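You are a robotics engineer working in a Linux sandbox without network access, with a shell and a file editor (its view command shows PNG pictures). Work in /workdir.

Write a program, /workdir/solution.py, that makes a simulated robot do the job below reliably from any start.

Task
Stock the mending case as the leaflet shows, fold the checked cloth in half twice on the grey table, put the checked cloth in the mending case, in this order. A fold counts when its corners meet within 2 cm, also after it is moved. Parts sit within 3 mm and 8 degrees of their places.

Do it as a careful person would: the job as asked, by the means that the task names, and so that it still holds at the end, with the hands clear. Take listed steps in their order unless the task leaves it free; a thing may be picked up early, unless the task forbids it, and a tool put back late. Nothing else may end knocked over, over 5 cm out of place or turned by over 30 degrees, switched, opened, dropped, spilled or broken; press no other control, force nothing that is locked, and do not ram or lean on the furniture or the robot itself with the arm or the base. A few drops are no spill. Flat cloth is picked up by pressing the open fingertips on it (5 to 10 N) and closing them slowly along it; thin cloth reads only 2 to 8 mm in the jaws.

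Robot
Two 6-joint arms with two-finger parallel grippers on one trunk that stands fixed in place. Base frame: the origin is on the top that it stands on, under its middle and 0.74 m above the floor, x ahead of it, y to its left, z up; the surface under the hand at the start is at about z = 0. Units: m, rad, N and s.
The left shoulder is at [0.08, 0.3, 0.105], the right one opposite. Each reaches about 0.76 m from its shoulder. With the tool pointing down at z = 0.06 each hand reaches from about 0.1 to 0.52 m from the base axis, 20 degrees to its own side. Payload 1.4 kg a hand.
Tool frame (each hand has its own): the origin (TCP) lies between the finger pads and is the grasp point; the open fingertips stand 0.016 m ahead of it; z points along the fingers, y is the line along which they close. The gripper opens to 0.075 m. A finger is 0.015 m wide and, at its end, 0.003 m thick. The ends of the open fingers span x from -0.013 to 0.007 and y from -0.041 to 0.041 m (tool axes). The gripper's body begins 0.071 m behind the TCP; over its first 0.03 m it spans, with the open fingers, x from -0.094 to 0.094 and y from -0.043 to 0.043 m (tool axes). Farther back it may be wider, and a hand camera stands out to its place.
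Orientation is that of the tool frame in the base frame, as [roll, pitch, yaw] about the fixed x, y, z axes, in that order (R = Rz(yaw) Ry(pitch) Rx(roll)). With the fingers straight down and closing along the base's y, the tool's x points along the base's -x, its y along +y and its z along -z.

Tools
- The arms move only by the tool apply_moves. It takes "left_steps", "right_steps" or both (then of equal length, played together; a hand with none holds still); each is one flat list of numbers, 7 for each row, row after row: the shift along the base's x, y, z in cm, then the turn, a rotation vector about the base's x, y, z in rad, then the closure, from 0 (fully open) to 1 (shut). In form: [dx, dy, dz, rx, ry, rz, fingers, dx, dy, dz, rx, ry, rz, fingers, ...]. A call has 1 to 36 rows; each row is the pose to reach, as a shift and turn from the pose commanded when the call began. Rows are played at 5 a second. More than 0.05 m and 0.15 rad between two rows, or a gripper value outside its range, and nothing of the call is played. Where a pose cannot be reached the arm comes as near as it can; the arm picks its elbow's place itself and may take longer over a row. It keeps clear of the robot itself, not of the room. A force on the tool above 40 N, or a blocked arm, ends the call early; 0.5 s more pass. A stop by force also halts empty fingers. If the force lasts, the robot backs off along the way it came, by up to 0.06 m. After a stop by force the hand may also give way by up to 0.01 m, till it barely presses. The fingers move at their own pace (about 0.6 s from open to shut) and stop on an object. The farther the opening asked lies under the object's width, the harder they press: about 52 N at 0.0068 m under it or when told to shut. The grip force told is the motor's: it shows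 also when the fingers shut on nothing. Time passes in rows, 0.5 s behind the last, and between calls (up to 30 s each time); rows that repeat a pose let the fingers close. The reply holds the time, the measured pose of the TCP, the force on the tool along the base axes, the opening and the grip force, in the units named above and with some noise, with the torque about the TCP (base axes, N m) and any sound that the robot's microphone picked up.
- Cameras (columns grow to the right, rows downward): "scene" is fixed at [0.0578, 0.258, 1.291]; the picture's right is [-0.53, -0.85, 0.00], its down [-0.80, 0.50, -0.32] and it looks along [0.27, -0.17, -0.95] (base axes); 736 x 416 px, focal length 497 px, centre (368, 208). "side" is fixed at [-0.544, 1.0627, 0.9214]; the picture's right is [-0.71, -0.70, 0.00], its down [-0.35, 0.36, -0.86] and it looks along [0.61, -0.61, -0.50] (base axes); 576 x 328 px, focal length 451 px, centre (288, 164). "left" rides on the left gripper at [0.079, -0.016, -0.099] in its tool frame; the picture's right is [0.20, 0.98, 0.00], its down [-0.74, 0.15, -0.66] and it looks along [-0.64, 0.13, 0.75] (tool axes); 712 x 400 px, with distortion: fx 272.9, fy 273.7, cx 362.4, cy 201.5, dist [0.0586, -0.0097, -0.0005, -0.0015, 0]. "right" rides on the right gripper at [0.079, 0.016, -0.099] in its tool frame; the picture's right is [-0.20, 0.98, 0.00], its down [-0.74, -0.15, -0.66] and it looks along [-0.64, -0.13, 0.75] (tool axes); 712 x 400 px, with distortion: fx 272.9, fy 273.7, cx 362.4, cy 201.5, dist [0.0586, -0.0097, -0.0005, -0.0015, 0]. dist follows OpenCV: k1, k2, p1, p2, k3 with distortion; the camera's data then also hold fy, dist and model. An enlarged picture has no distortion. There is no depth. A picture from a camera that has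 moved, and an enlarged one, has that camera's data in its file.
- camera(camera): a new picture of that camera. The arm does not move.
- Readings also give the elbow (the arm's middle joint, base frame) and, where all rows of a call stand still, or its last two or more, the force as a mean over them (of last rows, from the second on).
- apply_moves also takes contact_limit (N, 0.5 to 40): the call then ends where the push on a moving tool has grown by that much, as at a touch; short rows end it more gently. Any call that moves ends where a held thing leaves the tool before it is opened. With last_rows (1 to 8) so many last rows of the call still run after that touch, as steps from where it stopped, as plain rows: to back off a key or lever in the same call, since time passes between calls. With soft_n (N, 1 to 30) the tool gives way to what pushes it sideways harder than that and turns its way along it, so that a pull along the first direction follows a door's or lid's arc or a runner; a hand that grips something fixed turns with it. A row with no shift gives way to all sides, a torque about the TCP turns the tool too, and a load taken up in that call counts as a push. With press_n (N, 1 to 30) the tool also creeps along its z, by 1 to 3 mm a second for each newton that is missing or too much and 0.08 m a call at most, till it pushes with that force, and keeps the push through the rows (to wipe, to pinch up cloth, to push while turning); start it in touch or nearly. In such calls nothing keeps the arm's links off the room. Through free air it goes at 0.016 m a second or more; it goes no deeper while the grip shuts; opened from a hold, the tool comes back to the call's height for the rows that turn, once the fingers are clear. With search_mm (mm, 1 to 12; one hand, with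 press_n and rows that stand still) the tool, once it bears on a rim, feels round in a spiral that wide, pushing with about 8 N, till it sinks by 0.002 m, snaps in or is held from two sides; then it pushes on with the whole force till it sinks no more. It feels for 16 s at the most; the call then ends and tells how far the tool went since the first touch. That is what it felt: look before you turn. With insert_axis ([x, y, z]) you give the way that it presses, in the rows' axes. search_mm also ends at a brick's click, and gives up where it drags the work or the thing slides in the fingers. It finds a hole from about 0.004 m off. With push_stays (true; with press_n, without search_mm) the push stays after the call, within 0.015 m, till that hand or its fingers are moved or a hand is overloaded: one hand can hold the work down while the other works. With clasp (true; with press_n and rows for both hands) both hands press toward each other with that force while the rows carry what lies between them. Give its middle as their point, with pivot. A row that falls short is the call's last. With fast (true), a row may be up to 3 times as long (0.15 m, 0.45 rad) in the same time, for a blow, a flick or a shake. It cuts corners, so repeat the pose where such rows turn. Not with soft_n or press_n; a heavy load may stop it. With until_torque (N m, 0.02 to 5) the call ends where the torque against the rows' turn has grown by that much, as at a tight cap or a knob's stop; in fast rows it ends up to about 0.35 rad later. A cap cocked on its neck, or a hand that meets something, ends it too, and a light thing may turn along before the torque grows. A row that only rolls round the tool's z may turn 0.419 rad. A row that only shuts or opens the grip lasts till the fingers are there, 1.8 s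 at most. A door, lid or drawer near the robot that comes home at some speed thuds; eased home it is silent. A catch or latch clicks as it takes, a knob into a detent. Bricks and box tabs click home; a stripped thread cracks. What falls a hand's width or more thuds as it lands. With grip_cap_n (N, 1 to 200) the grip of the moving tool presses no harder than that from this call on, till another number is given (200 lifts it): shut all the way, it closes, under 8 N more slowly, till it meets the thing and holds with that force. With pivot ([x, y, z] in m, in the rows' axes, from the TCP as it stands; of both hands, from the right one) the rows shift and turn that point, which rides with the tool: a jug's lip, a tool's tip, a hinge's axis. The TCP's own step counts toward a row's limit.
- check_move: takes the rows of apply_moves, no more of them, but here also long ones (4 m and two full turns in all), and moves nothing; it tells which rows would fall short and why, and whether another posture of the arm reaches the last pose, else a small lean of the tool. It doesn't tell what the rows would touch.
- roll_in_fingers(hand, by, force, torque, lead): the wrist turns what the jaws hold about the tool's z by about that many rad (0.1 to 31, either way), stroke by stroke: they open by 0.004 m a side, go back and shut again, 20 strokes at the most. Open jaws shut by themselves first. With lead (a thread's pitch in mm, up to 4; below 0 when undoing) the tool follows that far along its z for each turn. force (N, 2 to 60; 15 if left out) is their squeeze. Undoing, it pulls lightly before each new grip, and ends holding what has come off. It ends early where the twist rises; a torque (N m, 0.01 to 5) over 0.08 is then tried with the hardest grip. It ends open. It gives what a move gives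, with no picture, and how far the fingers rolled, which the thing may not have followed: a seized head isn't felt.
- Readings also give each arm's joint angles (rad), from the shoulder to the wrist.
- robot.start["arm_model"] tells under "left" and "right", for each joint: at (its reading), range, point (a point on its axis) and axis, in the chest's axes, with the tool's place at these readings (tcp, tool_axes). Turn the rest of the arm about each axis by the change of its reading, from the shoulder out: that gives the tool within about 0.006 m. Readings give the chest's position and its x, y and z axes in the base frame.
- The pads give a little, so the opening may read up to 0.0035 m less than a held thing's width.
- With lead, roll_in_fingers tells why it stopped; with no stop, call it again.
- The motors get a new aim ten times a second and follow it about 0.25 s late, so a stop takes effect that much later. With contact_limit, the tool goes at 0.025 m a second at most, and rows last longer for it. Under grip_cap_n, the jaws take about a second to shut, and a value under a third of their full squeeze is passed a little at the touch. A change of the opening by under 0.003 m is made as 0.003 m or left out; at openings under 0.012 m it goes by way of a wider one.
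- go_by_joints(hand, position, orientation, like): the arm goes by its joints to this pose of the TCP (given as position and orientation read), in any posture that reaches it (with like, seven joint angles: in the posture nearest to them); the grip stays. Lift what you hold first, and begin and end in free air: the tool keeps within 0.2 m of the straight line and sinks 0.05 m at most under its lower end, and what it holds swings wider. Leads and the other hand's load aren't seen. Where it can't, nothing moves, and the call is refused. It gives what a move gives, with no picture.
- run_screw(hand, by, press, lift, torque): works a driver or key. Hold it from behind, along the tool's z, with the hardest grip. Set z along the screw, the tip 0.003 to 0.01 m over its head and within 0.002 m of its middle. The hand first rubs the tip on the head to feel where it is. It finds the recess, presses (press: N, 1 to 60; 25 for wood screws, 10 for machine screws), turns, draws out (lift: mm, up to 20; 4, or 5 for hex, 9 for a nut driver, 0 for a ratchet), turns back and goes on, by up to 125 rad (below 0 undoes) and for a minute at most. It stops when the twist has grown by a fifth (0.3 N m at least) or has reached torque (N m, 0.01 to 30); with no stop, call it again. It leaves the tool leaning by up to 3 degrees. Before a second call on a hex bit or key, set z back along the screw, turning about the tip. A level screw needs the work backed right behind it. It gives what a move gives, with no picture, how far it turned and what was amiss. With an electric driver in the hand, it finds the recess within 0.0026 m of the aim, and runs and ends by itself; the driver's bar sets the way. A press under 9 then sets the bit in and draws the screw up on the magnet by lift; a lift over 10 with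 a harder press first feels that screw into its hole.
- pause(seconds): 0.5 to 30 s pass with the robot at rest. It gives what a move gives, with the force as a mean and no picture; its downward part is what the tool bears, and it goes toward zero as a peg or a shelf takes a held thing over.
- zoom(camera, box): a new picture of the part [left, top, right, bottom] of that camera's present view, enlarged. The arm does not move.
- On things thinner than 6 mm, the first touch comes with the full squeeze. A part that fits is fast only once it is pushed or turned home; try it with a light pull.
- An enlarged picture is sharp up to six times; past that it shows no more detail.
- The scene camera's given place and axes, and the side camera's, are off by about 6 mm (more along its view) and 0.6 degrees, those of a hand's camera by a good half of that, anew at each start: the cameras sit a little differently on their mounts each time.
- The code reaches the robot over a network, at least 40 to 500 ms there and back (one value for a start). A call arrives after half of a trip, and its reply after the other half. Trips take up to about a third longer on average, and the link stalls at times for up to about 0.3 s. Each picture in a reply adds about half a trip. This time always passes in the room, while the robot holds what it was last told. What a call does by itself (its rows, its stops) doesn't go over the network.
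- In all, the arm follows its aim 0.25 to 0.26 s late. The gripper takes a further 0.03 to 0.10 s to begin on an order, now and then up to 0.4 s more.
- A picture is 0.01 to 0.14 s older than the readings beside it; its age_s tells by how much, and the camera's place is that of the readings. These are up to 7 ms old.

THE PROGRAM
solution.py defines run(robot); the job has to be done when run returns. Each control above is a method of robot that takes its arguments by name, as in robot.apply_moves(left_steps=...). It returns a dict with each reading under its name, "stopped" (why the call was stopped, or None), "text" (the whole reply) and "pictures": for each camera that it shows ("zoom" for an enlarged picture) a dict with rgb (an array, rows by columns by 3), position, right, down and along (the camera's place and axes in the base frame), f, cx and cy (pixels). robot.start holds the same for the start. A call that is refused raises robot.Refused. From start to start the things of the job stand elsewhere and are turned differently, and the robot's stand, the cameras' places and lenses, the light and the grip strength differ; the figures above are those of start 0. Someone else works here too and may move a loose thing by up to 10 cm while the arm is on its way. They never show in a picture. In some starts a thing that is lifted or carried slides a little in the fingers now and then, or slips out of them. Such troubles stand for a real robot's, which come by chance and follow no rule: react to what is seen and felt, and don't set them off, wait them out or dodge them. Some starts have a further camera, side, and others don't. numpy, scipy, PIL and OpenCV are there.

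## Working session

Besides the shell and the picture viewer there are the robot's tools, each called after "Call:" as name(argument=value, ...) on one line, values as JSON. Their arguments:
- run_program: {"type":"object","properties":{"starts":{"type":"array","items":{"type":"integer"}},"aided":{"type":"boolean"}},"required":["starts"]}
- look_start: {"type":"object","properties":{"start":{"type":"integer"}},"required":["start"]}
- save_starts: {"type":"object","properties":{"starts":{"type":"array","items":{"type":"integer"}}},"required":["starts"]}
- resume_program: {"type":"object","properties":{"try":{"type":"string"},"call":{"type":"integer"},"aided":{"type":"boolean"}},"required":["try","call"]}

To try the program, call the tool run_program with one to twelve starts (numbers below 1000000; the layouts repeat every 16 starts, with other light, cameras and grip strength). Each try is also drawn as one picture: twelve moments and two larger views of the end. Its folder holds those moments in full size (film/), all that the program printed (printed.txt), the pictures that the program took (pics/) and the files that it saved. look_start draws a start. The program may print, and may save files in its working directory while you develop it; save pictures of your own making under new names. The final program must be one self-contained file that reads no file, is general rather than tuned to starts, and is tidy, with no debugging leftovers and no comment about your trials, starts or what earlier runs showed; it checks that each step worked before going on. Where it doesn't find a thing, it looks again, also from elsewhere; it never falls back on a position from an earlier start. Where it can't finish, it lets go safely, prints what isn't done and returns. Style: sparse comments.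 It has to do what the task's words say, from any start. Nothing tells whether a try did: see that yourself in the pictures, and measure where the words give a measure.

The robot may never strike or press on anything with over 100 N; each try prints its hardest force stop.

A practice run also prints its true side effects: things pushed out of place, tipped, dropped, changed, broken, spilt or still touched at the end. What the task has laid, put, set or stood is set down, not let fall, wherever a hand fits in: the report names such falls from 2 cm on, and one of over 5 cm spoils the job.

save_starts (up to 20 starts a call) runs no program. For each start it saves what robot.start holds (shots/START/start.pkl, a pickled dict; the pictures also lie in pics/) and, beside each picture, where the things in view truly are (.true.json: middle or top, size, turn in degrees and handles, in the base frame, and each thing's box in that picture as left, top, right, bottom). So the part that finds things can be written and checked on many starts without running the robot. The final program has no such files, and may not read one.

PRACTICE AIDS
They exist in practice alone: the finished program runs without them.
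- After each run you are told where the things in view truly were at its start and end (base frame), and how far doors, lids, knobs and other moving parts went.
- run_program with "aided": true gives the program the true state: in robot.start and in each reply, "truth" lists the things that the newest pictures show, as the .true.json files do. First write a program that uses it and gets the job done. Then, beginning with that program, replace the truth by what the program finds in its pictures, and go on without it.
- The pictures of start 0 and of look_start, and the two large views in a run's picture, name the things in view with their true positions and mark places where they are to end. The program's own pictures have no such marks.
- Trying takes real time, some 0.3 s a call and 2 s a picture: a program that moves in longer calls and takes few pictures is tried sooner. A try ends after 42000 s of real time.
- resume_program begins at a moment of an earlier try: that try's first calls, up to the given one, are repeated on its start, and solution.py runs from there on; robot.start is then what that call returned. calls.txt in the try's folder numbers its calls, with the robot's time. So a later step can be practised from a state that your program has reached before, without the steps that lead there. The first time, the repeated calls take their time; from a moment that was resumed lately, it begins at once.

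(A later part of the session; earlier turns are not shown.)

View /workdir/v/a.png

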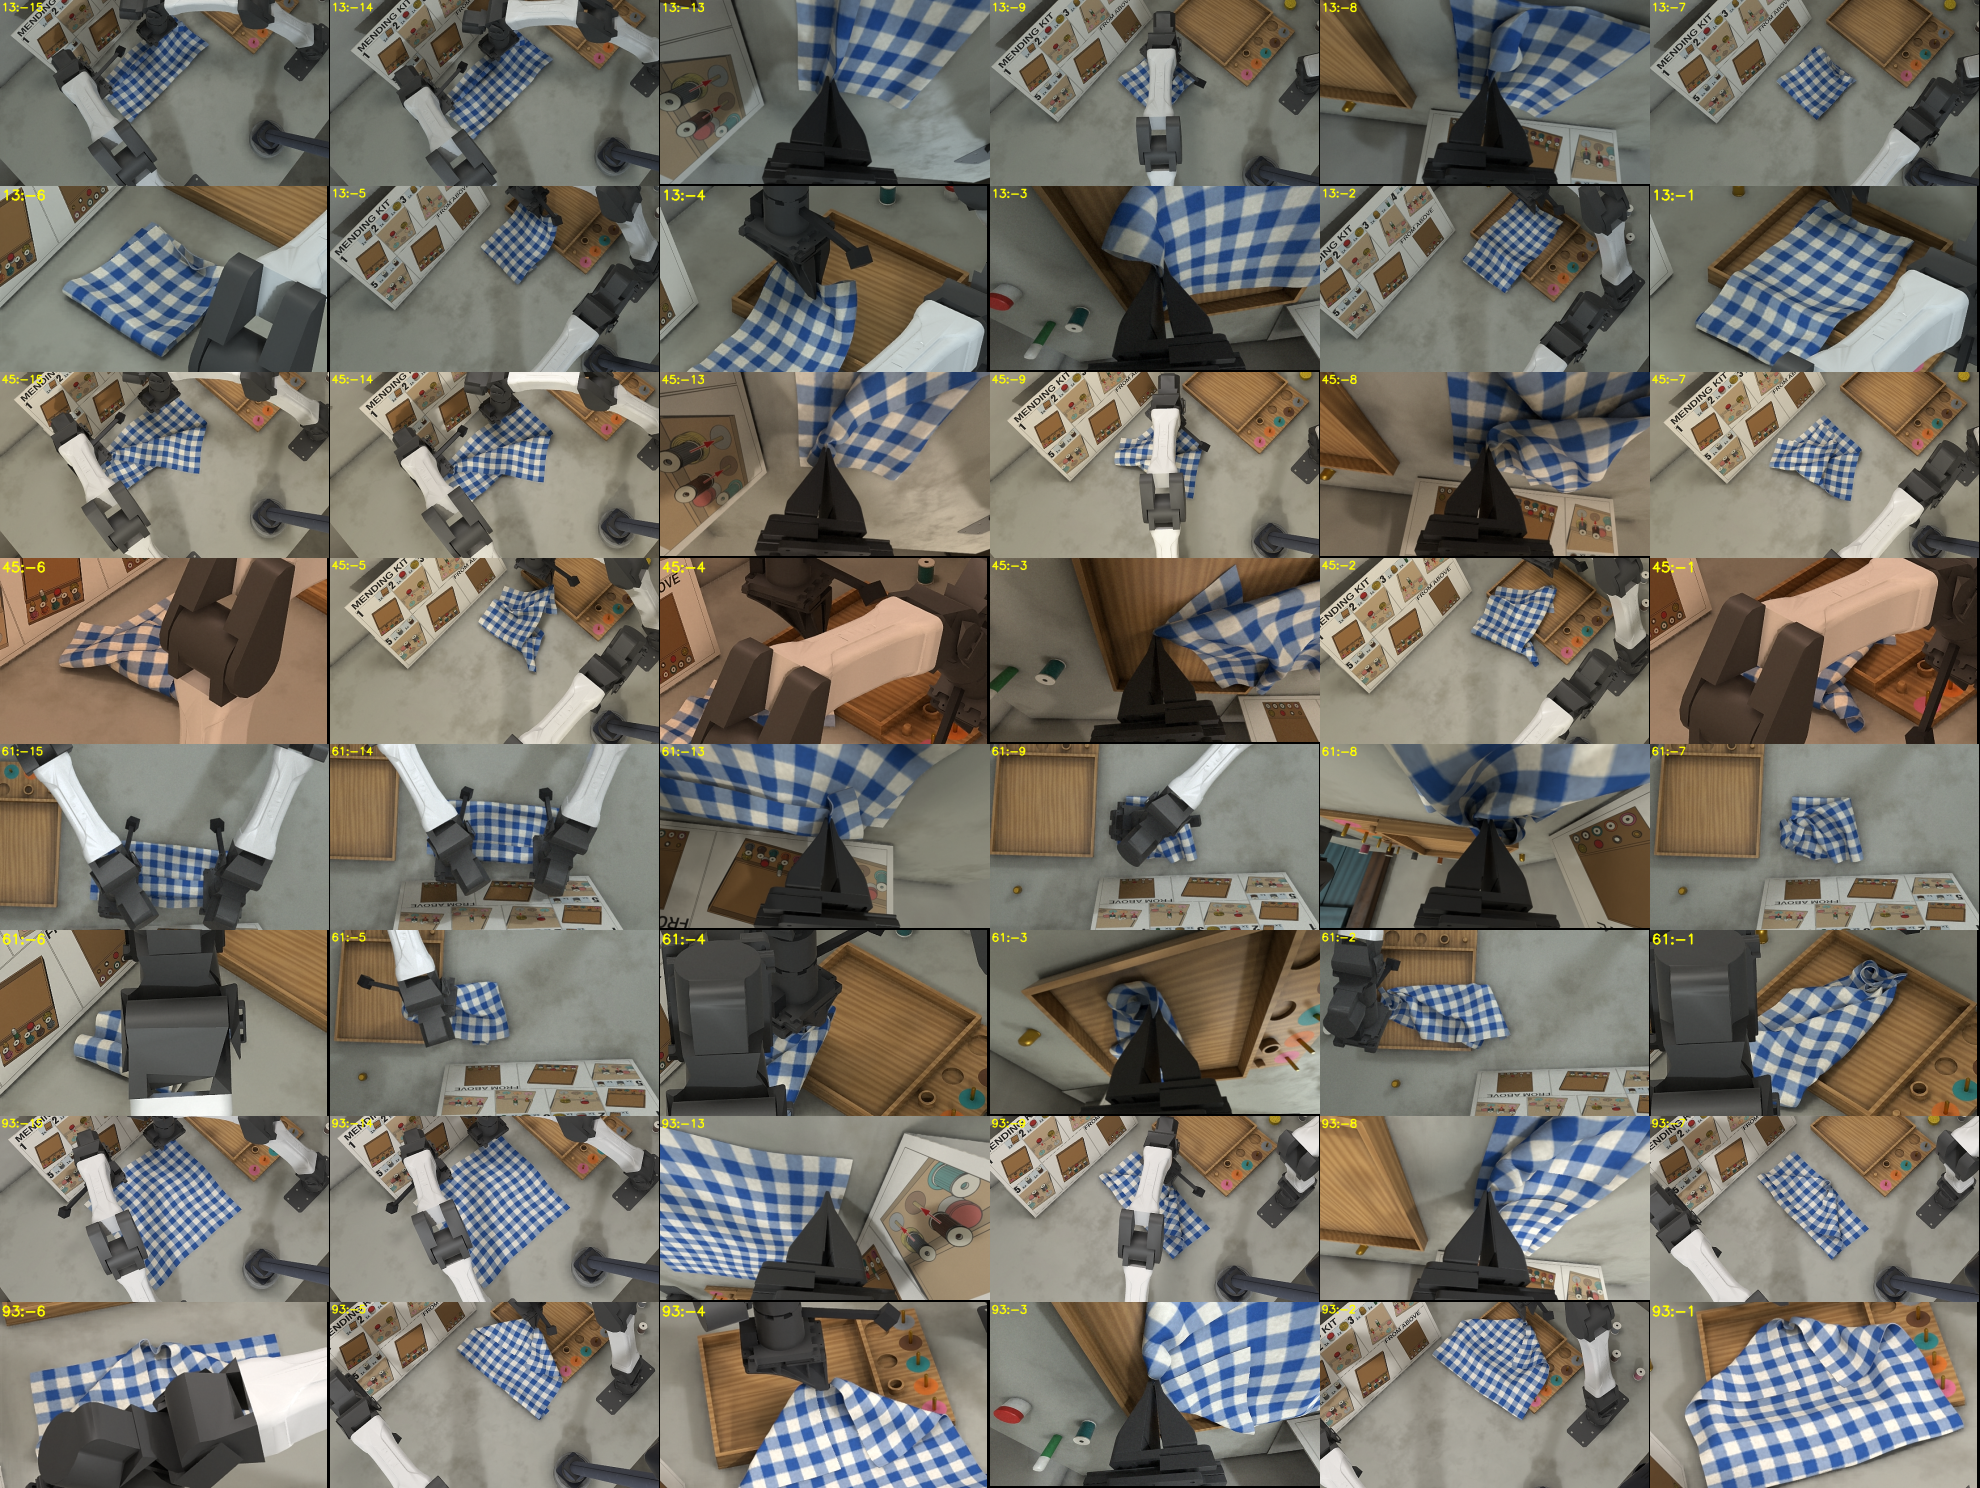

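```bash
cd /workdir && cat >> x/clib.py <<'E'
def quad(C):
    C=flat(np.array(C)); m=C.mean(0); e=np.roll(C,-1,0)-C; u=unit(e[unit(e)[:,0].argmax()]); v=np.cross(Z,u)
    return [C[((C-m)@d).argmax()] for d in (v-u,-v-u,u+v,u-v)]
def apart(rig,a,b):
    (p,r),(q,_)=rig.left.bulk(backward(rig.left.root,a)),rig.right.bulk(backward(rig.right.root,b))
    return np.nan_to_num((norm(p[:,None]-q)-r-r[:,None]).min(),nan=-1)
def both(rig,P,Q,closing):
    O={a:[(options(a,P[a],y),options(a,Q[a],y)) for y in (closing+PI/2,closing-PI/2)] for a in rig.arms}
    l,r=min(product(O[rig.left],O[rig.right]),key=lambda o:sum(x[1] for h in o for x in h)+30*max(.03-min(apart(rig,o[0][k][0],o[1][k][0]) for k in (0,1)),0))
    dev('both',[x[1] for h in (l,r) for x in h],apart(rig,l[0][0],r[0][0]),apart(rig,l[1][0],r[1][0]))
    return {rig.left:l[0][0],rig.right:r[0][0]},{rig.left:l[1][0],rig.right:r[1][0]}
def tilted(t,u,angle): return at_tip(tip(t),rot(angle*np.cross(Z,u))@t[:3,:3])
def fold1(rig,op=.05,ia=.02,ib=.04,hem=.04,farx=.41,tilt=0.,spread=.002):
    L,R=rig.arms
    tr(rig,'start'); aside(rig); c=tr(rig,'flat'); C=flat(np.array(c['own_corners'])); m=C.mean(0)
    I=[((C-m)@d).argmax() for d in (Y-X,-Y-X,X+Y,X-Y)]; nl,nr,fl,fr=C[I]
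    u=unit(fl+fr-nl-nr); v=np.cross(Z,u); drag=u*(farx-(fl+fr)[0]/2)
    G,B=both(rig,{L:nl+u*ia-v*ib,R:nr+u*ia+v*ib},{L:fl+drag-u*hem-v*(ib-spread),R:fr+drag-u*hem+v*(ib-spread)},heading(u))
    pinch(rig,G,op,pics=False)
    def at(a,back,h,s): return at_tip(tip(B[a])-u*back+h*Z,between(G[a],B[a],s,0))
    carry(rig,{a:[shifted(G[a],.04*Z),at(a,.17,.165,.1)] for a in G}); tr(rig,'apex')
    carry(rig,{a:[at(a,.12,.13,.4),at(a,.04,.05,.9)] for a in G}); c=tr(rig,'near'); C2=flat(np.array(c['own_corners'])); L.look(); R.look()
    B={L:tilted(shifted(B[L],(C2-C)[I[2]]-drag),u,tilt),R:tilted(shifted(B[R],(C2-C)[I[3]]-drag),u,tilt)}
    carry(rig,{a:[shifted(B[a],.01*Z)] for a in G}); tr(rig,'down'); dev('NOTE tips',tip(L.tool)*1000,tip(R.tool)*1000)
    let_go(rig,G); aside(rig); return tr(rig,'fold1'),I
E
cat > x/c2.py <<'E'
# tilt, sweep, height, apex, carry opening, carry inset
V={13:(0,1,.012,.125,.05,.02),29:(.7,0,.014,.125,.06,.015),45:(.7,2,.014,.125,.07,.02),61:(.35,1,.012,.125,.04,.012),77:(0,0,.035,.125,.06,.025),93:(.5,2,.02,.07,.05,.01)}
def run(robot):
  try:
    n,rig=ready(robot); L,R=rig.arms; tilt,sweep,h,apex,op3,in3=V[n]; op,ia,hem=.05,.02,.04
    c,I=fold1(rig)
    nl,nr,fl,fr=quad(c['corners']); C=flat(np.array(c['own_corners']))
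    q,p=(nl+fl)/2,(nr+fr)/2; u=unit(q-p); v=np.cross(Z,u)
    g,b=pair(L,p+u*(ia+.003),q-u*hem,heading(u)); b0=b; b=tilted(b,u,tilt)
    R.stand_aside(grid(np.linspace(.1,.55,8), np.linspace(-.3,.35,12), [0]))
    pinch(rig,{L:g},op,pics=False)
    carry(rig,{L:[between(g,b,.12,.04),between(g,b,.5,apex),between(g,b,.85,.05)]}); c=tr(rig,'near'); C2=flat(np.array(c['own_corners'])); L.look()
    b=shifted(b,(C2-C)[I[2]])
    carry(rig,{L:[between(g,b,1,h)]}); tr(rig,'down'); L.look(); dev('NOTE tip',tip(L.tool)*1000)
    t=L.goal; back=t[:3,1]*np.sign(-t[:3,1]@u)
    if sweep==0:
        o=np.linspace(0,.04,6)[1:]; L.follow([shifted(t,back*k/2) for k in o],o); L.look(); carry(rig,{L:[shifted(L.goal,.06*Z)]})
    elif sweep==2:
        o=np.linspace(0,.06,6)[1:]; L.follow([shifted(t,back*k/2) for k in o],o); L.look(); carry(rig,{L:[shifted(L.goal,.05*u),shifted(L.goal,.05*u+.05*Z)]})
    else:
        o=np.linspace(0,.07,7)[1:]; t1=at_tip(tip(t)-.015*u,b0); L.follow(line(t,t1,1,9,6),o); L.look(); carry(rig,{L:[shifted(t1,.09*u),shifted(t1,.09*u+.05*Z)]},.008)
    aside(rig); c=tr(rig,'fold2'); sidepic(rig,np.array(c['centre']),.12)
    nl,nr,fl,fr=quad(c['corners']); p=(nr+fr)/2; u=unit(nr+fr-nl-fl)
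    mid=apply(rig.room.case,TRAY_MIDDLE)
    g,b=pair(R,p-u*in3,mid-Y*.06+.03*Z,heading(u))
    pinch(rig,{R:g},op3,pics=False); R.look()
    def at(y,z,s): return at_tip(flat(mid)+y*Y+z*Z,between(g,b,s,0))
    carry(rig,{R:[between(g,b,.05,.04)]}); tr(rig,'up')
    carry(rig,{R:[at(.2,.07,.5),at(.08,.08,.8)]}); tr(rig,'mid'); sidepic(rig,tip(R.tool),.12)
    carry(rig,{R:[at(-.04,.06,1),at(-.065,.018,1)]}); R.look()
    let_go(rig,[R]); aside(rig); c=tr(rig,'end'); sidepic(rig,np.array(c['centre']),.12)
  except Exception: dev('CRASH',traceback.format_exc()[-700:])
E
sed -i 's/grid(\[-.2,.2\],\[-.2,.2\],\[0\])/grid([-1,1],[-1,1],[0])*(.11 if tag in ("fold2",) else .2)/' x/clib.py
python3 bx.py x/clib.py x/c2.py
```

```text
1730 lines
```

Call:
run_program(starts=[13,29,45,61,77,93], aided=true)

```text
start 13: the program ran to its end; ended at 174 s after 84 calls; force stops 0; side effects: none; picture: runs/023_start13/film.png
truly, at the start (base frame, m): cotton spool middle [0.056, -0.473, 0.017], turned -27.0 degrees; cotton spool middle [0.288, -0.62, 0.017], turned 107.0 degrees; cotton spool middle [0.468, -0.498, 0.017], turned 150.0 degrees; cotton spool middle [0.14, -0.47, 0.017], turned 128.0 degrees; cotton spool middle [0.198, -0.545, 0.017], turned -156.0 degrees; pin pot middle [0.396, -0.567, 0.013], turned 113.0 degrees; thimble middle [0.585, -0.343, 0.011], turned 150.0 degrees; needle tube middle [0.487, -0.581, 0.031], turned -117.0 degrees; tape measure middle [0.256, -0.475, 0.008], turned 70.0 degrees; checked cloth middle [0.334, 0.066, 0.001], its own corners [[0.168, 0.244, 0.002], [0.159, -0.089, 0.001], [0.491, -0.105, 0.001], [0.5, 0.229, 0.001]], 100% lying open; grey table top [0.298, -0.07, 0.0], turned -90.0 degrees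; mending case top [0.391, -0.292, 0.005], turned -90.0 degrees; mending kit leaflet middle [0.613, 0.055, 0.143], turned -87.0 degrees
truly, at the end (base frame, m): cotton spool middle [0.056, -0.473, 0.017], turned -27.0 degrees; cotton spool middle [0.288, -0.62, 0.017], turned 107.0 degrees; cotton spool middle [0.468, -0.498, 0.017], turned 150.0 degrees; cotton spool middle [0.198, -0.545, 0.017], turned -156.0 degrees; pin pot middle [0.396, -0.567, 0.013], turned 113.0 degrees; thimble middle [0.585, -0.343, 0.011], turned 150.0 degrees; needle tube middle [0.487, -0.581, 0.031], turned -117.0 degrees; tape measure middle [0.256, -0.475, 0.008], turned 70.0 degrees; checked cloth middle [0.391, -0.29, 0.011], its own corners [[0.469, -0.196, 0.011], [0.455, -0.21, 0.013], [0.468, -0.225, 0.014], [0.458, -0.188, 0.006]], 28% lying open; grey table top [0.298, -0.07, 0.0], turned -90.0 degrees; mending case top [0.391, -0.292, 0.005], turned -90.0 degrees; mending case middle [0.348, -0.292, 0.017], turned -90.0 degrees; mending kit leaflet middle [0.613, 0.055, 0.143], turned -87.0 degrees

start 29: the program ran to its end; ended at 35 s after 18 calls; force stops 0; side effects: pressing cloth is still touched; picture: runs/023_start29/film.png
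truly, at the start (base frame, m): cotton spool middle [0.056, -0.473, 0.017], turned -27.0 degrees; cotton spool middle [0.288, -0.62, 0.017], turned 107.0 degrees; cotton spool middle [0.468, -0.498, 0.017], turned 150.0 degrees; cotton spool middle [0.14, -0.47, 0.017], turned 128.0 degrees; cotton spool middle [0.198, -0.545, 0.017], turned -156.0 degrees; pin pot middle [0.396, -0.567, 0.013], turned 113.0 degrees; thimble middle [0.585, -0.343, 0.011], turned 150.0 degrees; needle tube middle [0.487, -0.581, 0.031], turned -117.0 degrees; tape measure middle [0.256, -0.475, 0.008], turned 70.0 degrees; checked cloth middle [0.334, 0.066, 0.001], its own corners [[0.168, 0.244, 0.002], [0.159, -0.089, 0.001], [0.491, -0.105, 0.001], [0.5, 0.229, 0.001]], 100% lying open; grey table top [0.298, -0.07, 0.0], turned -90.0 degrees; mending case top [0.391, -0.292, 0.005], turned -90.0 degrees; mending kit leaflet middle [0.613, 0.055, 0.143], turned -87.0 degrees
truly, at the end (base frame, m): cotton spool middle [0.056, -0.473, 0.017], turned -27.0 degrees; cotton spool middle [0.288, -0.62, 0.017], turned 107.0 degrees; cotton spool middle [0.468, -0.498, 0.017], turned 150.0 degrees; cotton spool middle [0.14, -0.47, 0.017], turned 128.0 degrees; cotton spool middle [0.198, -0.545, 0.017], turned -156.0 degrees; pin pot middle [0.396, -0.567, 0.013], turned 113.0 degrees; thimble middle [0.585, -0.343, 0.011], turned 150.0 degrees; needle tube middle [0.487, -0.581, 0.031], turned -117.0 degrees; tape measure middle [0.256, -0.475, 0.008], turned 70.0 degrees; checked cloth middle [0.321, 0.065, 0.002], its own corners [[0.169, 0.233, 0.006], [0.179, -0.086, 0.016], [0.472, -0.108, 0.001], [0.486, 0.226, 0.001]], 95% lying open; grey table top [0.298, -0.07, 0.0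], turned -90.0 degrees; mending case top [0.391, -0.292, 0.005], turned -90.0 degrees; mending case middle [0.348, -0.292, 0.017], turned -90.0 degrees; mending kit leaflet middle [0.613, 0.055, 0.143], turned -87.0 degrees

start 45: the program ran to its end; ended at 41 s after 18 calls; force stops 0; side effects: pressing cloth is still touched; picture: runs/023_start45/film.png
truly, at the start (base frame, m): cotton spool middle [0.056, -0.473, 0.017], turned -27.0 degrees; cotton spool middle [0.288, -0.62, 0.017], turned 107.0 degrees; cotton spool middle [0.468, -0.498, 0.017], turned 150.0 degrees; cotton spool middle [0.14, -0.47, 0.017], turned 128.0 degrees; cotton spool middle [0.198, -0.545, 0.017], turned -156.0 degrees; pin pot middle [0.396, -0.567, 0.013], turned 113.0 degrees; thimble middle [0.585, -0.343, 0.011], turned 150.0 degrees; needle tube middle [0.487, -0.581, 0.031], turned -117.0 degrees; tape measure middle [0.256, -0.475, 0.008], turned 70.0 degrees; checked cloth middle [0.334, 0.066, 0.001], its own corners [[0.168, 0.244, 0.002], [0.159, -0.089, 0.001], [0.491, -0.105, 0.001], [0.5, 0.229, 0.001]], 100% lying open; grey table top [0.298, -0.07, 0.0], turned -90.0 degrees; mending case top [0.391, -0.292, 0.005], turned -90.0 degrees; mending kit leaflet middle [0.613, 0.055, 0.143], turned -87.0 degrees
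truly, at the end (base frame, m): cotton spool middle [0.056, -0.473, 0.017], turned -27.0 degrees; cotton spool middle [0.288, -0.62, 0.017], turned 107.0 degrees; cotton spool middle [0.468, -0.498, 0.017], turned 150.0 degrees; cotton spool middle [0.14, -0.47, 0.017], turned 128.0 degrees; cotton spool middle [0.198, -0.545, 0.017], turned -156.0 degrees; pin pot middle [0.396, -0.567, 0.013], turned 113.0 degrees; thimble middle [0.585, -0.343, 0.011], turned 150.0 degrees; needle tube middle [0.487, -0.581, 0.031], turned -117.0 degrees; tape measure middle [0.256, -0.475, 0.008], turned 70.0 degrees; checked cloth middle [0.313, 0.057, 0.003], its own corners [[0.198, 0.234, 0.003], [0.171, -0.077, 0.012], [0.453, -0.122, 0.001], [0.484, 0.21, 0.001]], 90% lying open; grey table top [0.298, -0.07, 0.0], turned -90.0 degrees; mending case top [0.391, -0.292, 0.005], turned -90.0 degrees; mending case middle [0.348, -0.292, 0.017], turned -90.0 degrees; mending kit leaflet middle [0.613, 0.055, 0.143], turned -87.0 degrees

start 61: the program ran to its end; ended at 145 s after 83 calls; force stops 0; side effects: none; picture: runs/023_start61/film.png
truly, at the start (base frame, m): cotton spool middle [0.056, -0.473, 0.017], turned -27.0 degrees; cotton spool middle [0.288, -0.62, 0.017], turned 107.0 degrees; cotton spool middle [0.468, -0.498, 0.017], turned 150.0 degrees; cotton spool middle [0.14, -0.47, 0.017], turned 128.0 degrees; cotton spool middle [0.198, -0.545, 0.017], turned -156.0 degrees; pin pot middle [0.396, -0.567, 0.013], turned 113.0 degrees; thimble middle [0.585, -0.343, 0.011], turned 150.0 degrees; needle tube middle [0.487, -0.581, 0.031], turned -117.0 degrees; tape measure middle [0.256, -0.475, 0.008], turned 70.0 degrees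; checked cloth middle [0.334, 0.066, 0.001], its own corners [[0.168, 0.244, 0.002], [0.159, -0.089, 0.001], [0.491, -0.105, 0.001], [0.5, 0.229, 0.001]], 100% lying open; grey table top [0.298, -0.07, 0.0], turned -90.0 degrees; mending case top [0.391, -0.292, 0.005], turned -90.0 degrees; mending kit leaflet middle [0.613, 0.055, 0.143], turned -87.0 degrees
truly, at the end (base frame, m): cotton spool middle [0.056, -0.473, 0.017], turned -27.0 degrees; cotton spool middle [0.288, -0.62, 0.017], turned 107.0 degrees; cotton spool middle [0.468, -0.498, 0.017], turned 150.0 degrees; cotton spool middle [0.14, -0.47, 0.017], turned 128.0 degrees; cotton spool middle [0.198, -0.545, 0.017], turned -156.0 degrees; pin pot middle [0.396, -0.567, 0.013], turned 113.0 degrees; thimble middle [0.585, -0.343, 0.011], turned 150.0 degrees; needle tube middle [0.487, -0.581, 0.031], turned -117.0 degrees; tape measure middle [0.256, -0.475, 0.008], turned 70.0 degrees; checked cloth middle [0.38, -0.285, 0.01], its own corners [[0.42, -0.195, 0.012], [0.409, -0.204, 0.011], [0.457, -0.221, 0.011], [0.439, -0.188, 0.007]], 26% lying open; grey table top [0.298, -0.07, 0.0], turned -90.0 degrees; mending case top [0.391, -0.292, 0.005], turned -90.0 degrees; mending case middle [0.348, -0.292, 0.017], turned -90.0 degrees; mending kit leaflet middle [0.613, 0.055, 0.143], turned -87.0 degrees

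start 77: the program ran to its end; ended at 33 s after 18 calls; force stops 0; side effects: pressing cloth is still touched; picture: runs/023_start77/film.png
truly, at the start (base frame, m): cotton spool middle [0.056, -0.473, 0.017], turned -27.0 degrees; cotton spool middle [0.288, -0.62, 0.017], turned 107.0 degrees; cotton spool middle [0.468, -0.498, 0.017], turned 150.0 degrees; cotton spool middle [0.14, -0.47, 0.017], turned 128.0 degrees; cotton spool middle [0.198, -0.545, 0.017], turned -156.0 degrees; pin pot middle [0.396, -0.567, 0.013], turned 113.0 degrees; thimble middle [0.585, -0.343, 0.011], turned 150.0 degrees; needle tube middle [0.487, -0.581, 0.031], turned -117.0 degrees; tape measure middle [0.256, -0.475, 0.008], turned 70.0 degrees; checked cloth middle [0.334, 0.066, 0.001], its own corners [[0.168, 0.244, 0.002], [0.159, -0.089, 0.001], [0.491, -0.105, 0.001], [0.5, 0.229, 0.001]], 100% lying open; grey table top [0.298, -0.07, 0.0], turned -90.0 degrees; mending case top [0.391, -0.292, 0.005], turned -90.0 degrees; mending kit leaflet middle [0.613, 0.055, 0.143], turned -87.0 degrees
truly, at the end (base frame, m): cotton spool middle [0.056, -0.473, 0.017], turned -27.0 degrees; cotton spool middle [0.288, -0.62, 0.017], turned 107.0 degrees; cotton spool middle [0.468, -0.498, 0.017], turned 150.0 degrees; cotton spool middle [0.14, -0.47, 0.017], turned 128.0 degrees; cotton spool middle [0.198, -0.545, 0.017], turned -156.0 degrees; pin pot middle [0.396, -0.567, 0.013], turned 113.0 degrees; thimble middle [0.585, -0.343, 0.011], turned 150.0 degrees; needle tube middle [0.487, -0.581, 0.031], turned -117.0 degrees; tape measure middle [0.256, -0.475, 0.008], turned 70.0 degrees; checked cloth middle [0.316, 0.062, 0.002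], its own corners [[0.176, 0.236, 0.004], [0.16, -0.071, 0.013], [0.463, -0.112, 0.001], [0.482, 0.221, 0.001]], 96% lying open; grey table top [0.298, -0.07, 0.0], turned -90.0 degrees; mending case top [0.391, -0.292, 0.005], turned -90.0 degrees; mending case middle [0.348, -0.292, 0.017], turned -90.0 degrees; mending kit leaflet middle [0.613, 0.055, 0.143], turned -87.0 degrees

start 93: the program ran to its end; ended at 99 s after 42 calls; force stops 1, the hardest at 47 N; side effects: none; picture: runs/023_start93/film.png
truly, at the start (base frame, m): cotton spool middle [0.056, -0.473, 0.017], turned -27.0 degrees; cotton spool middle [0.288, -0.62, 0.017], turned 107.0 degrees; cotton spool middle [0.468, -0.498, 0.017], turned 150.0 degrees; cotton spool middle [0.14, -0.47, 0.017], turned 128.0 degrees; cotton spool middle [0.198, -0.545, 0.017], turned -156.0 degrees; pin pot middle [0.396, -0.567, 0.013], turned 113.0 degrees; thimble middle [0.585, -0.343, 0.011], turned 150.0 degrees; needle tube middle [0.487, -0.581, 0.031], turned -117.0 degrees; tape measure middle [0.256, -0.475, 0.008], turned 70.0 degrees; checked cloth middle [0.334, 0.066, 0.001], its own corners [[0.168, 0.244, 0.002], [0.159, -0.089, 0.001], [0.491, -0.105, 0.001], [0.5, 0.229, 0.001]], 100% lying open; grey table top [0.298, -0.07, 0.0], turned -90.0 degrees; mending case top [0.391, -0.292, 0.005], turned -90.0 degrees; mending kit leaflet middle [0.613, 0.055, 0.143], turned -87.0 degrees
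truly, at the end (base frame, m): cotton spool middle [0.056, -0.473, 0.017], turned -27.0 degrees; cotton spool middle [0.288, -0.62, 0.017], turned 107.0 degrees; cotton spool middle [0.468, -0.498, 0.017], turned 150.0 degrees; cotton spool middle [0.14, -0.47, 0.017], turned 128.0 degrees; cotton spool middle [0.198, -0.545, 0.017], turned -156.0 degrees; pin pot middle [0.396, -0.567, 0.013], turned 113.0 degrees; thimble middle [0.585, -0.343, 0.011], turned 150.0 degrees; needle tube middle [0.487, -0.581, 0.031], turned -117.0 degrees; tape measure middle [0.256, -0.475, 0.008], turned 70.0 degrees; checked cloth middle [0.318, 0.055, 0.003], its own corners [[0.41, 0.213, 0.004], [0.382, -0.107, 0.02], [0.388, -0.114, 0.001], [0.401, 0.22, 0.001]], 52% lying open; grey table top [0.298, -0.07, 0.0], turned -90.0 degrees; mending case top [0.391, -0.292, 0.005], turned -90.0 degrees; mending case middle [0.348, -0.292, 0.017], turned -90.0 degrees; mending kit leaflet middle [0.613, 0.055, 0.143], turned -87.0 degrees
```

```bash
cd /workdir; python3 cl.py 023 'apex|down|fold|end|up'; for n in 29 45 77; do tail -n 40 runs/023_start$n/log.txt | grep -E "^1[5-8] " | tr -s ' ' | cut -c1-230; done;  grep -E "^4[0-2] " runs/023_start93/log.txt | tr -s ' ' | cut -c1-250;  python3 lp.py 023_start13,023_start61 5 400 -14 -12 -10 -9 -8 -7 -6 -4 -2 -1
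```

```text
== 13
GAP 2.2 3.0
21 apex [[194,238,164],[168,-77,157],[400,-92,1],[405,242,1]] 0.174 0.7
27 down [[356,235,23],[330,-83,16],[400,-92,1],[402,242,1]] 0.027 0.53
NOTE tips [361.3 202.5 12.6] [359.6 -53.1 12.5]
34 fold1 [[403,229,13],[387,-90,7],[400,-92,1],[402,242,1]] 0.016 0.53
GAP 3.2
49 down [[408,209,9],[388,143,8],[400,142,7],[402,218,1]] 0.033 0.23
NOTE tip [324.8 170.2 16.8]
58 fold2 [[409,209,6],[390,156,13],[401,150,10],[402,218,1]] 0.033 0.23
GAP 8.0
70 up [[409,211,6],[395,132,12],[406,122,9],[399,220,1]] 0.045 0.24
83 end [[469,-196,11],[455,-210,13],[468,-225,14],[458,-188,6]] 0.033 0.28
== 29
<run_path>.Stopped: stopped in row 11 (left hand): the held thing left the tool; the commanded pose is now the measured one
== 45
<run_path>.Stopped: stopped in row 11 (left hand): the held thing left the tool; the commanded pose is now the measured one
== 61
GAP 3.6 3.6
21 apex [[203,239,149],[185,-85,149],[395,-96,1],[403,238,1]] 0.174 0.64
27 down [[350,230,10],[345,-97,7],[400,-97,1],[396,237,1]] 0.029 0.49
NOTE tips [353.6 196.5 16.4] [356.7 -58.8 12.4]
34 fold1 [[377,228,12],[356,-97,10],[404,-95,1],[394,238,1]] 0.019 0.49
GAP 3.9
49 down [[375,220,13],[360,172,37],[396,150,13],[392,230,1]] 0.04 0.25
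NOTE tip [323.5 184.1 15.4]
58 fold2 [[374,221,7],[364,218,7],[406,204,10],[392,230,1]] 0.033 0.25
GAP 2.1
69 up [[370,200,8],[360,194,7],[408,172,5],[388,209,1]] 0.047 0.24
82 end [[420,-195,12],[409,-204,11],[457,-221,11],[439,-188,7]] 0.035 0.26
== 77
<run_path>.Stopped: stopped in row 11 (left hand): the held thing left the tool; the commanded pose is now the measured one
== 93
GAP 4.8 2.3
21 apex [[193,237,163],[194,-85,158],[385,-112,1],[406,221,1]] 0.18 0.65
27 down [[347,217,22],[341,-102,19],[388,-114,1],[401,220,1]] 0.033 0.52
NOTE tips [356.4 184.9 11.3] [350.8 -69.4 15. ]
34 fold1 [[410,213,4],[382,-107,20],[388,-114,1],[401,220,1]] 0.02 0.52
<run_path>.Stopped: stopped in row 2 (left hand): the force on the tool passed its limit at 47 N (the readings are from after the stop); the commanded pose is now the measured one
15 25s move r 15 [182.1 -50.8 61. ] F [0.2, 0.0, 0.4] gap 0.0501 0.1
16 27s move l 6 [187. 203.6 18.7] F [0.4, 0.9, 1.0] gap 0.0501 0.0
16 27s move r 6 [181.2 -49.9 19.9] F [0.5, 0.3, 1.6] gap 0.0501 0.0
17 29s move l 8 [185.9 206.4 15.1] F [-0.8, 0.3, 8.2] gap 0.0499 0.1
17 29s move r 8 [181.1 -49.5 17.1] F [-1.1, 0.0, 10.2] gap 0.0499 0.0
17 29s K left [-0.0128 -1.1652 -1.9083 -0.0427 0.302 0.0288] [ 0.001 0.0161 0.0242 0.0116 -0.0259 -0.0001] tip [185.9 205.8 -0.9]
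17 29s K right [ 0.2375 -2.4937 -1.7858 0.5045 0.1576 0.0864] [ 0.001 0.0269 0.0216 -0.0348 -0.0128 -0.0036] tip [181.1 -49.5 1.1]
18 35s move l 14 {'grip_cap_n': 200} [191.5 203.2 15.9] F [-2.3, 1.3, 0.1] gap 0.0046 0.2 stopped in row 11 (left hand): the held thing left the tool; the commanded pose is now the measured one
18 35s move r 14 {'grip_cap_n': 200} [187.8 -51.1 18.3] F [-0.3, 0.0, 0.3] gap 0.0036 0.2 stopped in row 11 (left hand): the held thing left the tool; the commanded pose is now the measured one
18 35s CRASH all last):
15 27s move r 16 [181.9 -49. 60.3] F [0.1, 0.1, 1.3] gap 0.0499 0.2
16 29s move l 6 [186. 204. 18.5] F [0.5, -0.4, 1.5] gap 0.0498 0.0
16 29s move r 6 [180.5 -49.9 21. ] F [0.3, 0.2, 1.3] gap 0.0499 0.0
17 32s move l 8 [185.7 204.8 16.7] F [-0.5, 0.5, 9.4] gap 0.0496 0.1
17 32s move r 8 [180.5 -49. 16.8] F [-0.1, 0.7, 9.0] gap 0.0499 0.0
17 32s K left [ 0.0423 -1.4038 -2.254 -0.0933 0.2139 0.0179] [-0.0029 0.0159 0.0284 0.0013 -0.027 -0.007 ] tip [185.7 205. 0.7]
17 32s K right [ 0.0841 -2.3389 -1.81 0.3331 -0.1077 0.0522] [ 0.0018 0.0283 0.0211 -0.0328 -0.0067 -0.001 ] tip [180.5 -48.9 0.8]
18 41s move l 14 {'grip_cap_n': 200} [194.7 199.6 18. ] F [-0.7, -1.4, 0.6] gap 0.0035 0.2 stopped in row 11 (left hand): the held thing left the tool; the commanded pose is now the measured one
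18 41s move r 14 {'grip_cap_n': 200} [179.1 -49.5 17.9] F [-0.6, -0.8, 0.1] gap 0.0022 42.4 stopped in row 11 (left hand): the held thing left the tool; the commanded pose is now the measured one
18 41s CRASH all last):
15 25s move r 16 [180. -48.6 59.2] F [1.0, 0.1, 1.0] gap 0.0499 0.1
16 27s move l 6 [187.1 204.3 19. ] F [0.5, 0.9, 1.1] gap 0.0499 0.0
16 27s move r 6 [180.1 -47.8 19.6] F [-1.0, -1.5, 1.2] gap 0.0499 0.2
17 29s move l 8 [186.2 206.3 15.8] F [-0.6, -0.4, 6.8] gap 0.0499 0.1
17 29s move r 8 [180.8 -48. 15.1] F [-0.7, 1.0, 7.4] gap 0.0499 0.1
17 29s K left [-0.0757 -1.0271 -1.6906 -0.116 0.2918 0.0059] [-0.0002 0.0137 0.0276 0.004 -0.0154 0.0011] tip [186.2 206.6 -0.2]
17 29s K right [ 0.3045 -1.9793 -1.6886 0.0794 0.1073 0.0229] [-0.0003 0.0245 0.0174 -0.0224 -0.0091 -0.0041] tip [180.8 -47.8 -0.9]
18 33s move l 14 {'grip_cap_n': 200} [193.3 202.3 17.1] F [-0.2, -0.7, -0.6] gap 0.0051 0.0 stopped in row 11 (left hand): the held thing left the tool; the commanded pose is now the measured one
18 33s move r 14 {'grip_cap_n': 200} [186.1 -45.5 16.1] F [0.2, 0.1, 1.0] gap 0.0051 0.1 stopped in row 11 (left hand): the held thing left the tool; the commanded pose is now the measured one
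18 33s CRASH all last):
40 96s move l 18 [301.3 -88.1 61.4] F [-2.4, 4.7, -0.7] gap 0.0502 0.0
41 98s move l 6 [303.5 -89. 24.2] F [0.1, 0.3, 1.0] gap 0.0502 0.0
42 99s move l 8 [303. -87.3 17.2] F [-1.5, 1.9, -0.7] gap 0.0502 0.1 stops so far: 1, the hardest at 47 N stopped in row 2 (left hand): the force on the tool passed its limit at 47 N (the readings are from after the stop); the commanded pose is now t
42 99s CRASH Traceback (most recent call last):
```

View /workdir/v/a.png

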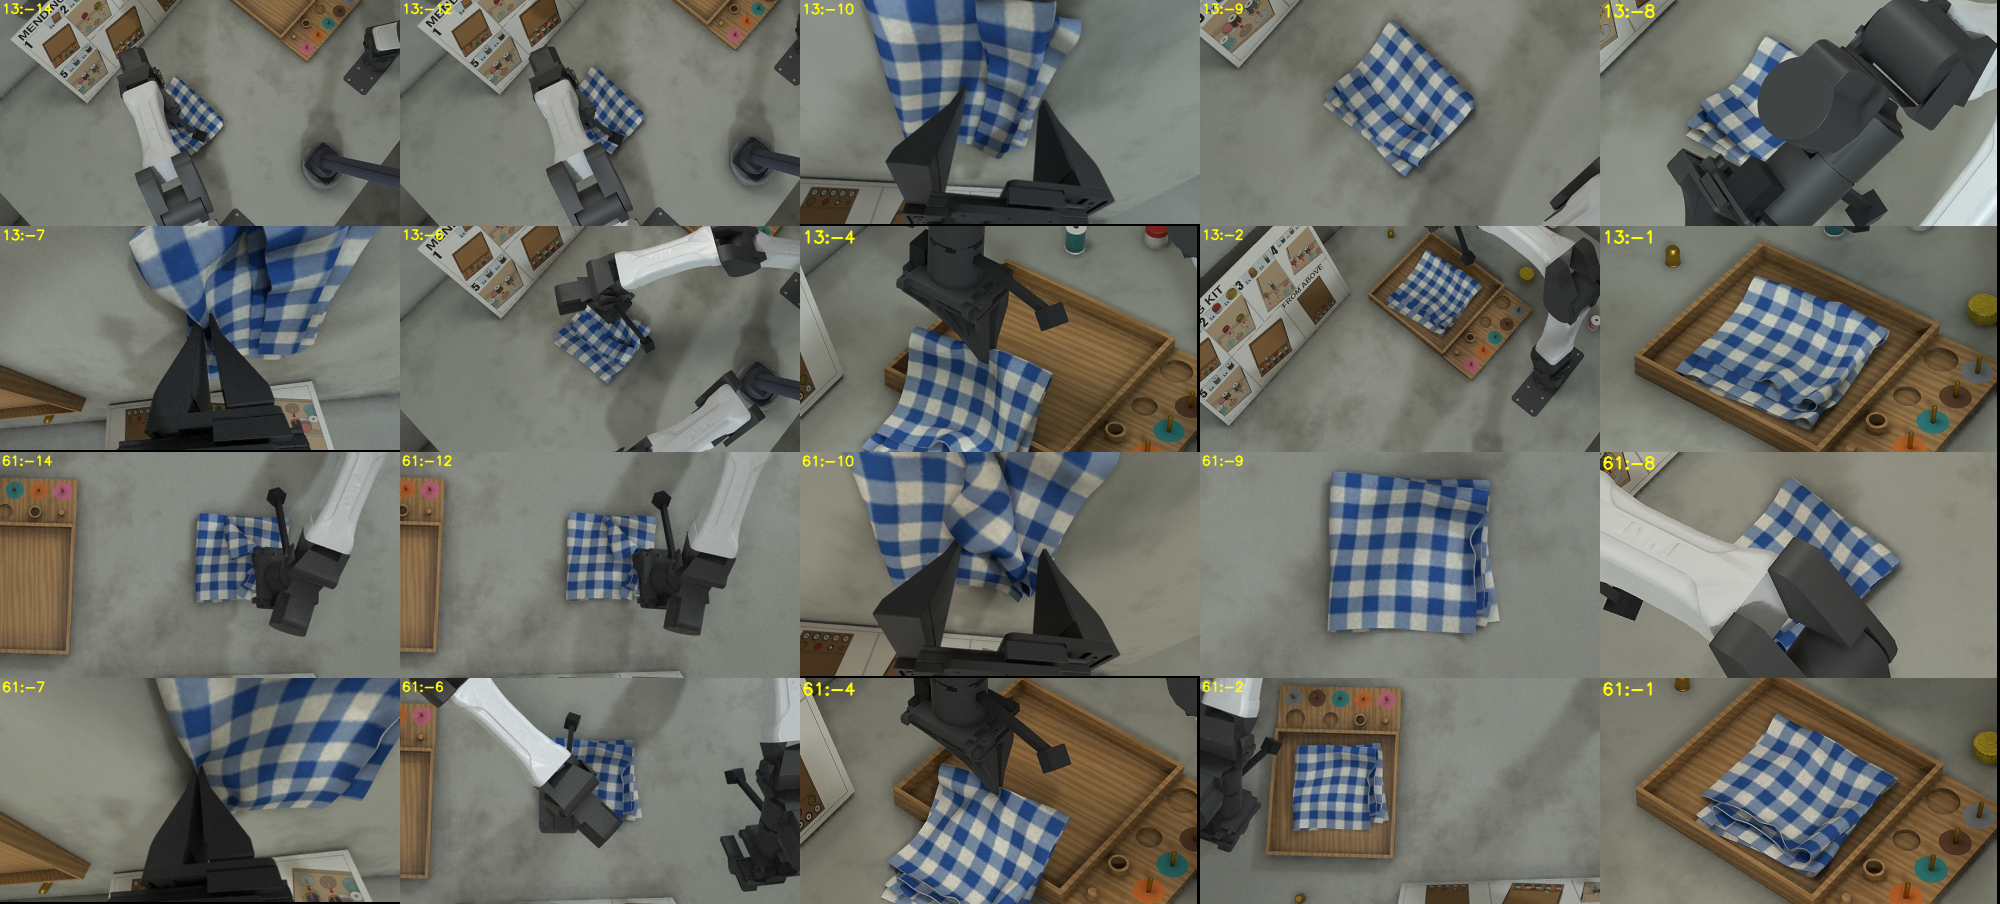

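```bash
cd /workdir && cat >> x/clib.py <<'E'
def blueness(view):
    t=tint(view.soft)-view.cast; return np.clip((t[...,1]-t[...,0]-.08)/.2,0,1).astype(np.float32)
def edge_at(view,p,u,reach=.02):
    v=np.cross(Z,u); s=span(reach+.006,.0005); P=p+s[:,None,None]*u+span(.021,.001)[None,:,None]*v+.001*Z
    px=view.project(P); w=view.shows(px); prof=(lookup(blueness(view),px)*w).sum(1)/np.maximum(w.sum(1),1)
    step=np.cumsum(np.minimum(prof,.4)-.2); return p+u*s[step.argmin()]
def pinch1(arm,e,u,gather,out,tilt,force,rows,yaw,snap=False):
    """e: edge point, u: inward"""
    op=gather+out; g,_=options(arm,e+u*(gather-op/2),yaw)
    arm.set_opening(op); arm.travel(backed(g,.04)); e2=edge_at(arm.look(),e,u); g=tilted(shifted(g,e2-e),-u,tilt)
    arm.settle(shifted(g,.005*Z))
    arm.follow([g]+[pressing(arm,g,force*k) for k in (.3,.6,1,1)])
    def close(): return arm.look(tip(arm.tool)+grid([-.025,.025],[-.025,.025],[0]))
    t=arm.tool; info=['tilt',np.round(t[:3,2]@u,3),'z',np.round(tip(t)[2]*1000,1),'off',np.round((tip(t)-tip(g))@u*1000,1)]
    close()
    o=np.linspace(op,.014,rows+1)[1:]; P=[pressing(arm,shifted(g,u*(op-k)/2),force) for k in o]
    h=rows*2//3
    try:
        arm.follow(P[:h],o[:h],grip_cap_n=200); close(); arm.follow(P[h:]+P[-1:]*2,np.r_[o[h:],0,0])
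        gap=arm.gap; g2=shifted(g,u*(op-.014)/2)
        arm.follow([g2,shifted(g2,.01*Z),shifted(g2,.02*Z+.005*u),shifted(g2,.025*Z+.01*u)])
    except Stopped as s: gap=-1; dev('NOTE',str(s)[:70]); g2=g
    close(); dev('NOTE',arm.side[0],[gather,out,tilt,force,rows],*info,'gap',np.round(gap*1000,1),np.round(arm.gap*1000,1))
    arm.glide(shifted(g2,.01*Z)); arm.set_opening(.05); arm.glide(shifted(g2,.05*Z))
E
cat > x/c3.py <<'E'
def run(robot):
  try:
    n,rig=ready(robot); L,R=rig.arms
    tilt,force={13:(0,8),29:(.03,8),45:(.06,8),61:(.03,12)}[n]
    c=tr(rig,'start')
    for arm in (L,R):
      arm.other.stand_aside(grid(np.linspace(.1,.55,8), np.linspace(-.3,.35,12), [0]))
      for k,gather in enumerate((.025,.032,.039,.046)):
        nl,nr,fl,fr=quad(tr(rig,'now')['own_corners'])
        a,b,s=({L:[(nl,fl,.3),(nl,fl,.7),(nr,nl,.7),(fl,fr,.25)],R:[(fr,nr,.7),(fr,nr,.3),(nr,nl,.3),(fl,fr,.88)]})[arm][k]
        u=np.cross(unit(b-a),Z); e=a+s*(b-a)
        yaw=min((heading(u)+PI/2,heading(u)-PI/2),key=lambda y:options(arm,e+.015*u,y)[1])
        pinch1(arm,e,u,gather,.006,tilt,force,9,yaw)
  except Exception: dev('CRASH',traceback.format_exc()[-700:])
E
python3 bx.py x/clib.py x/c3.py
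```

```text
1736 lines
```

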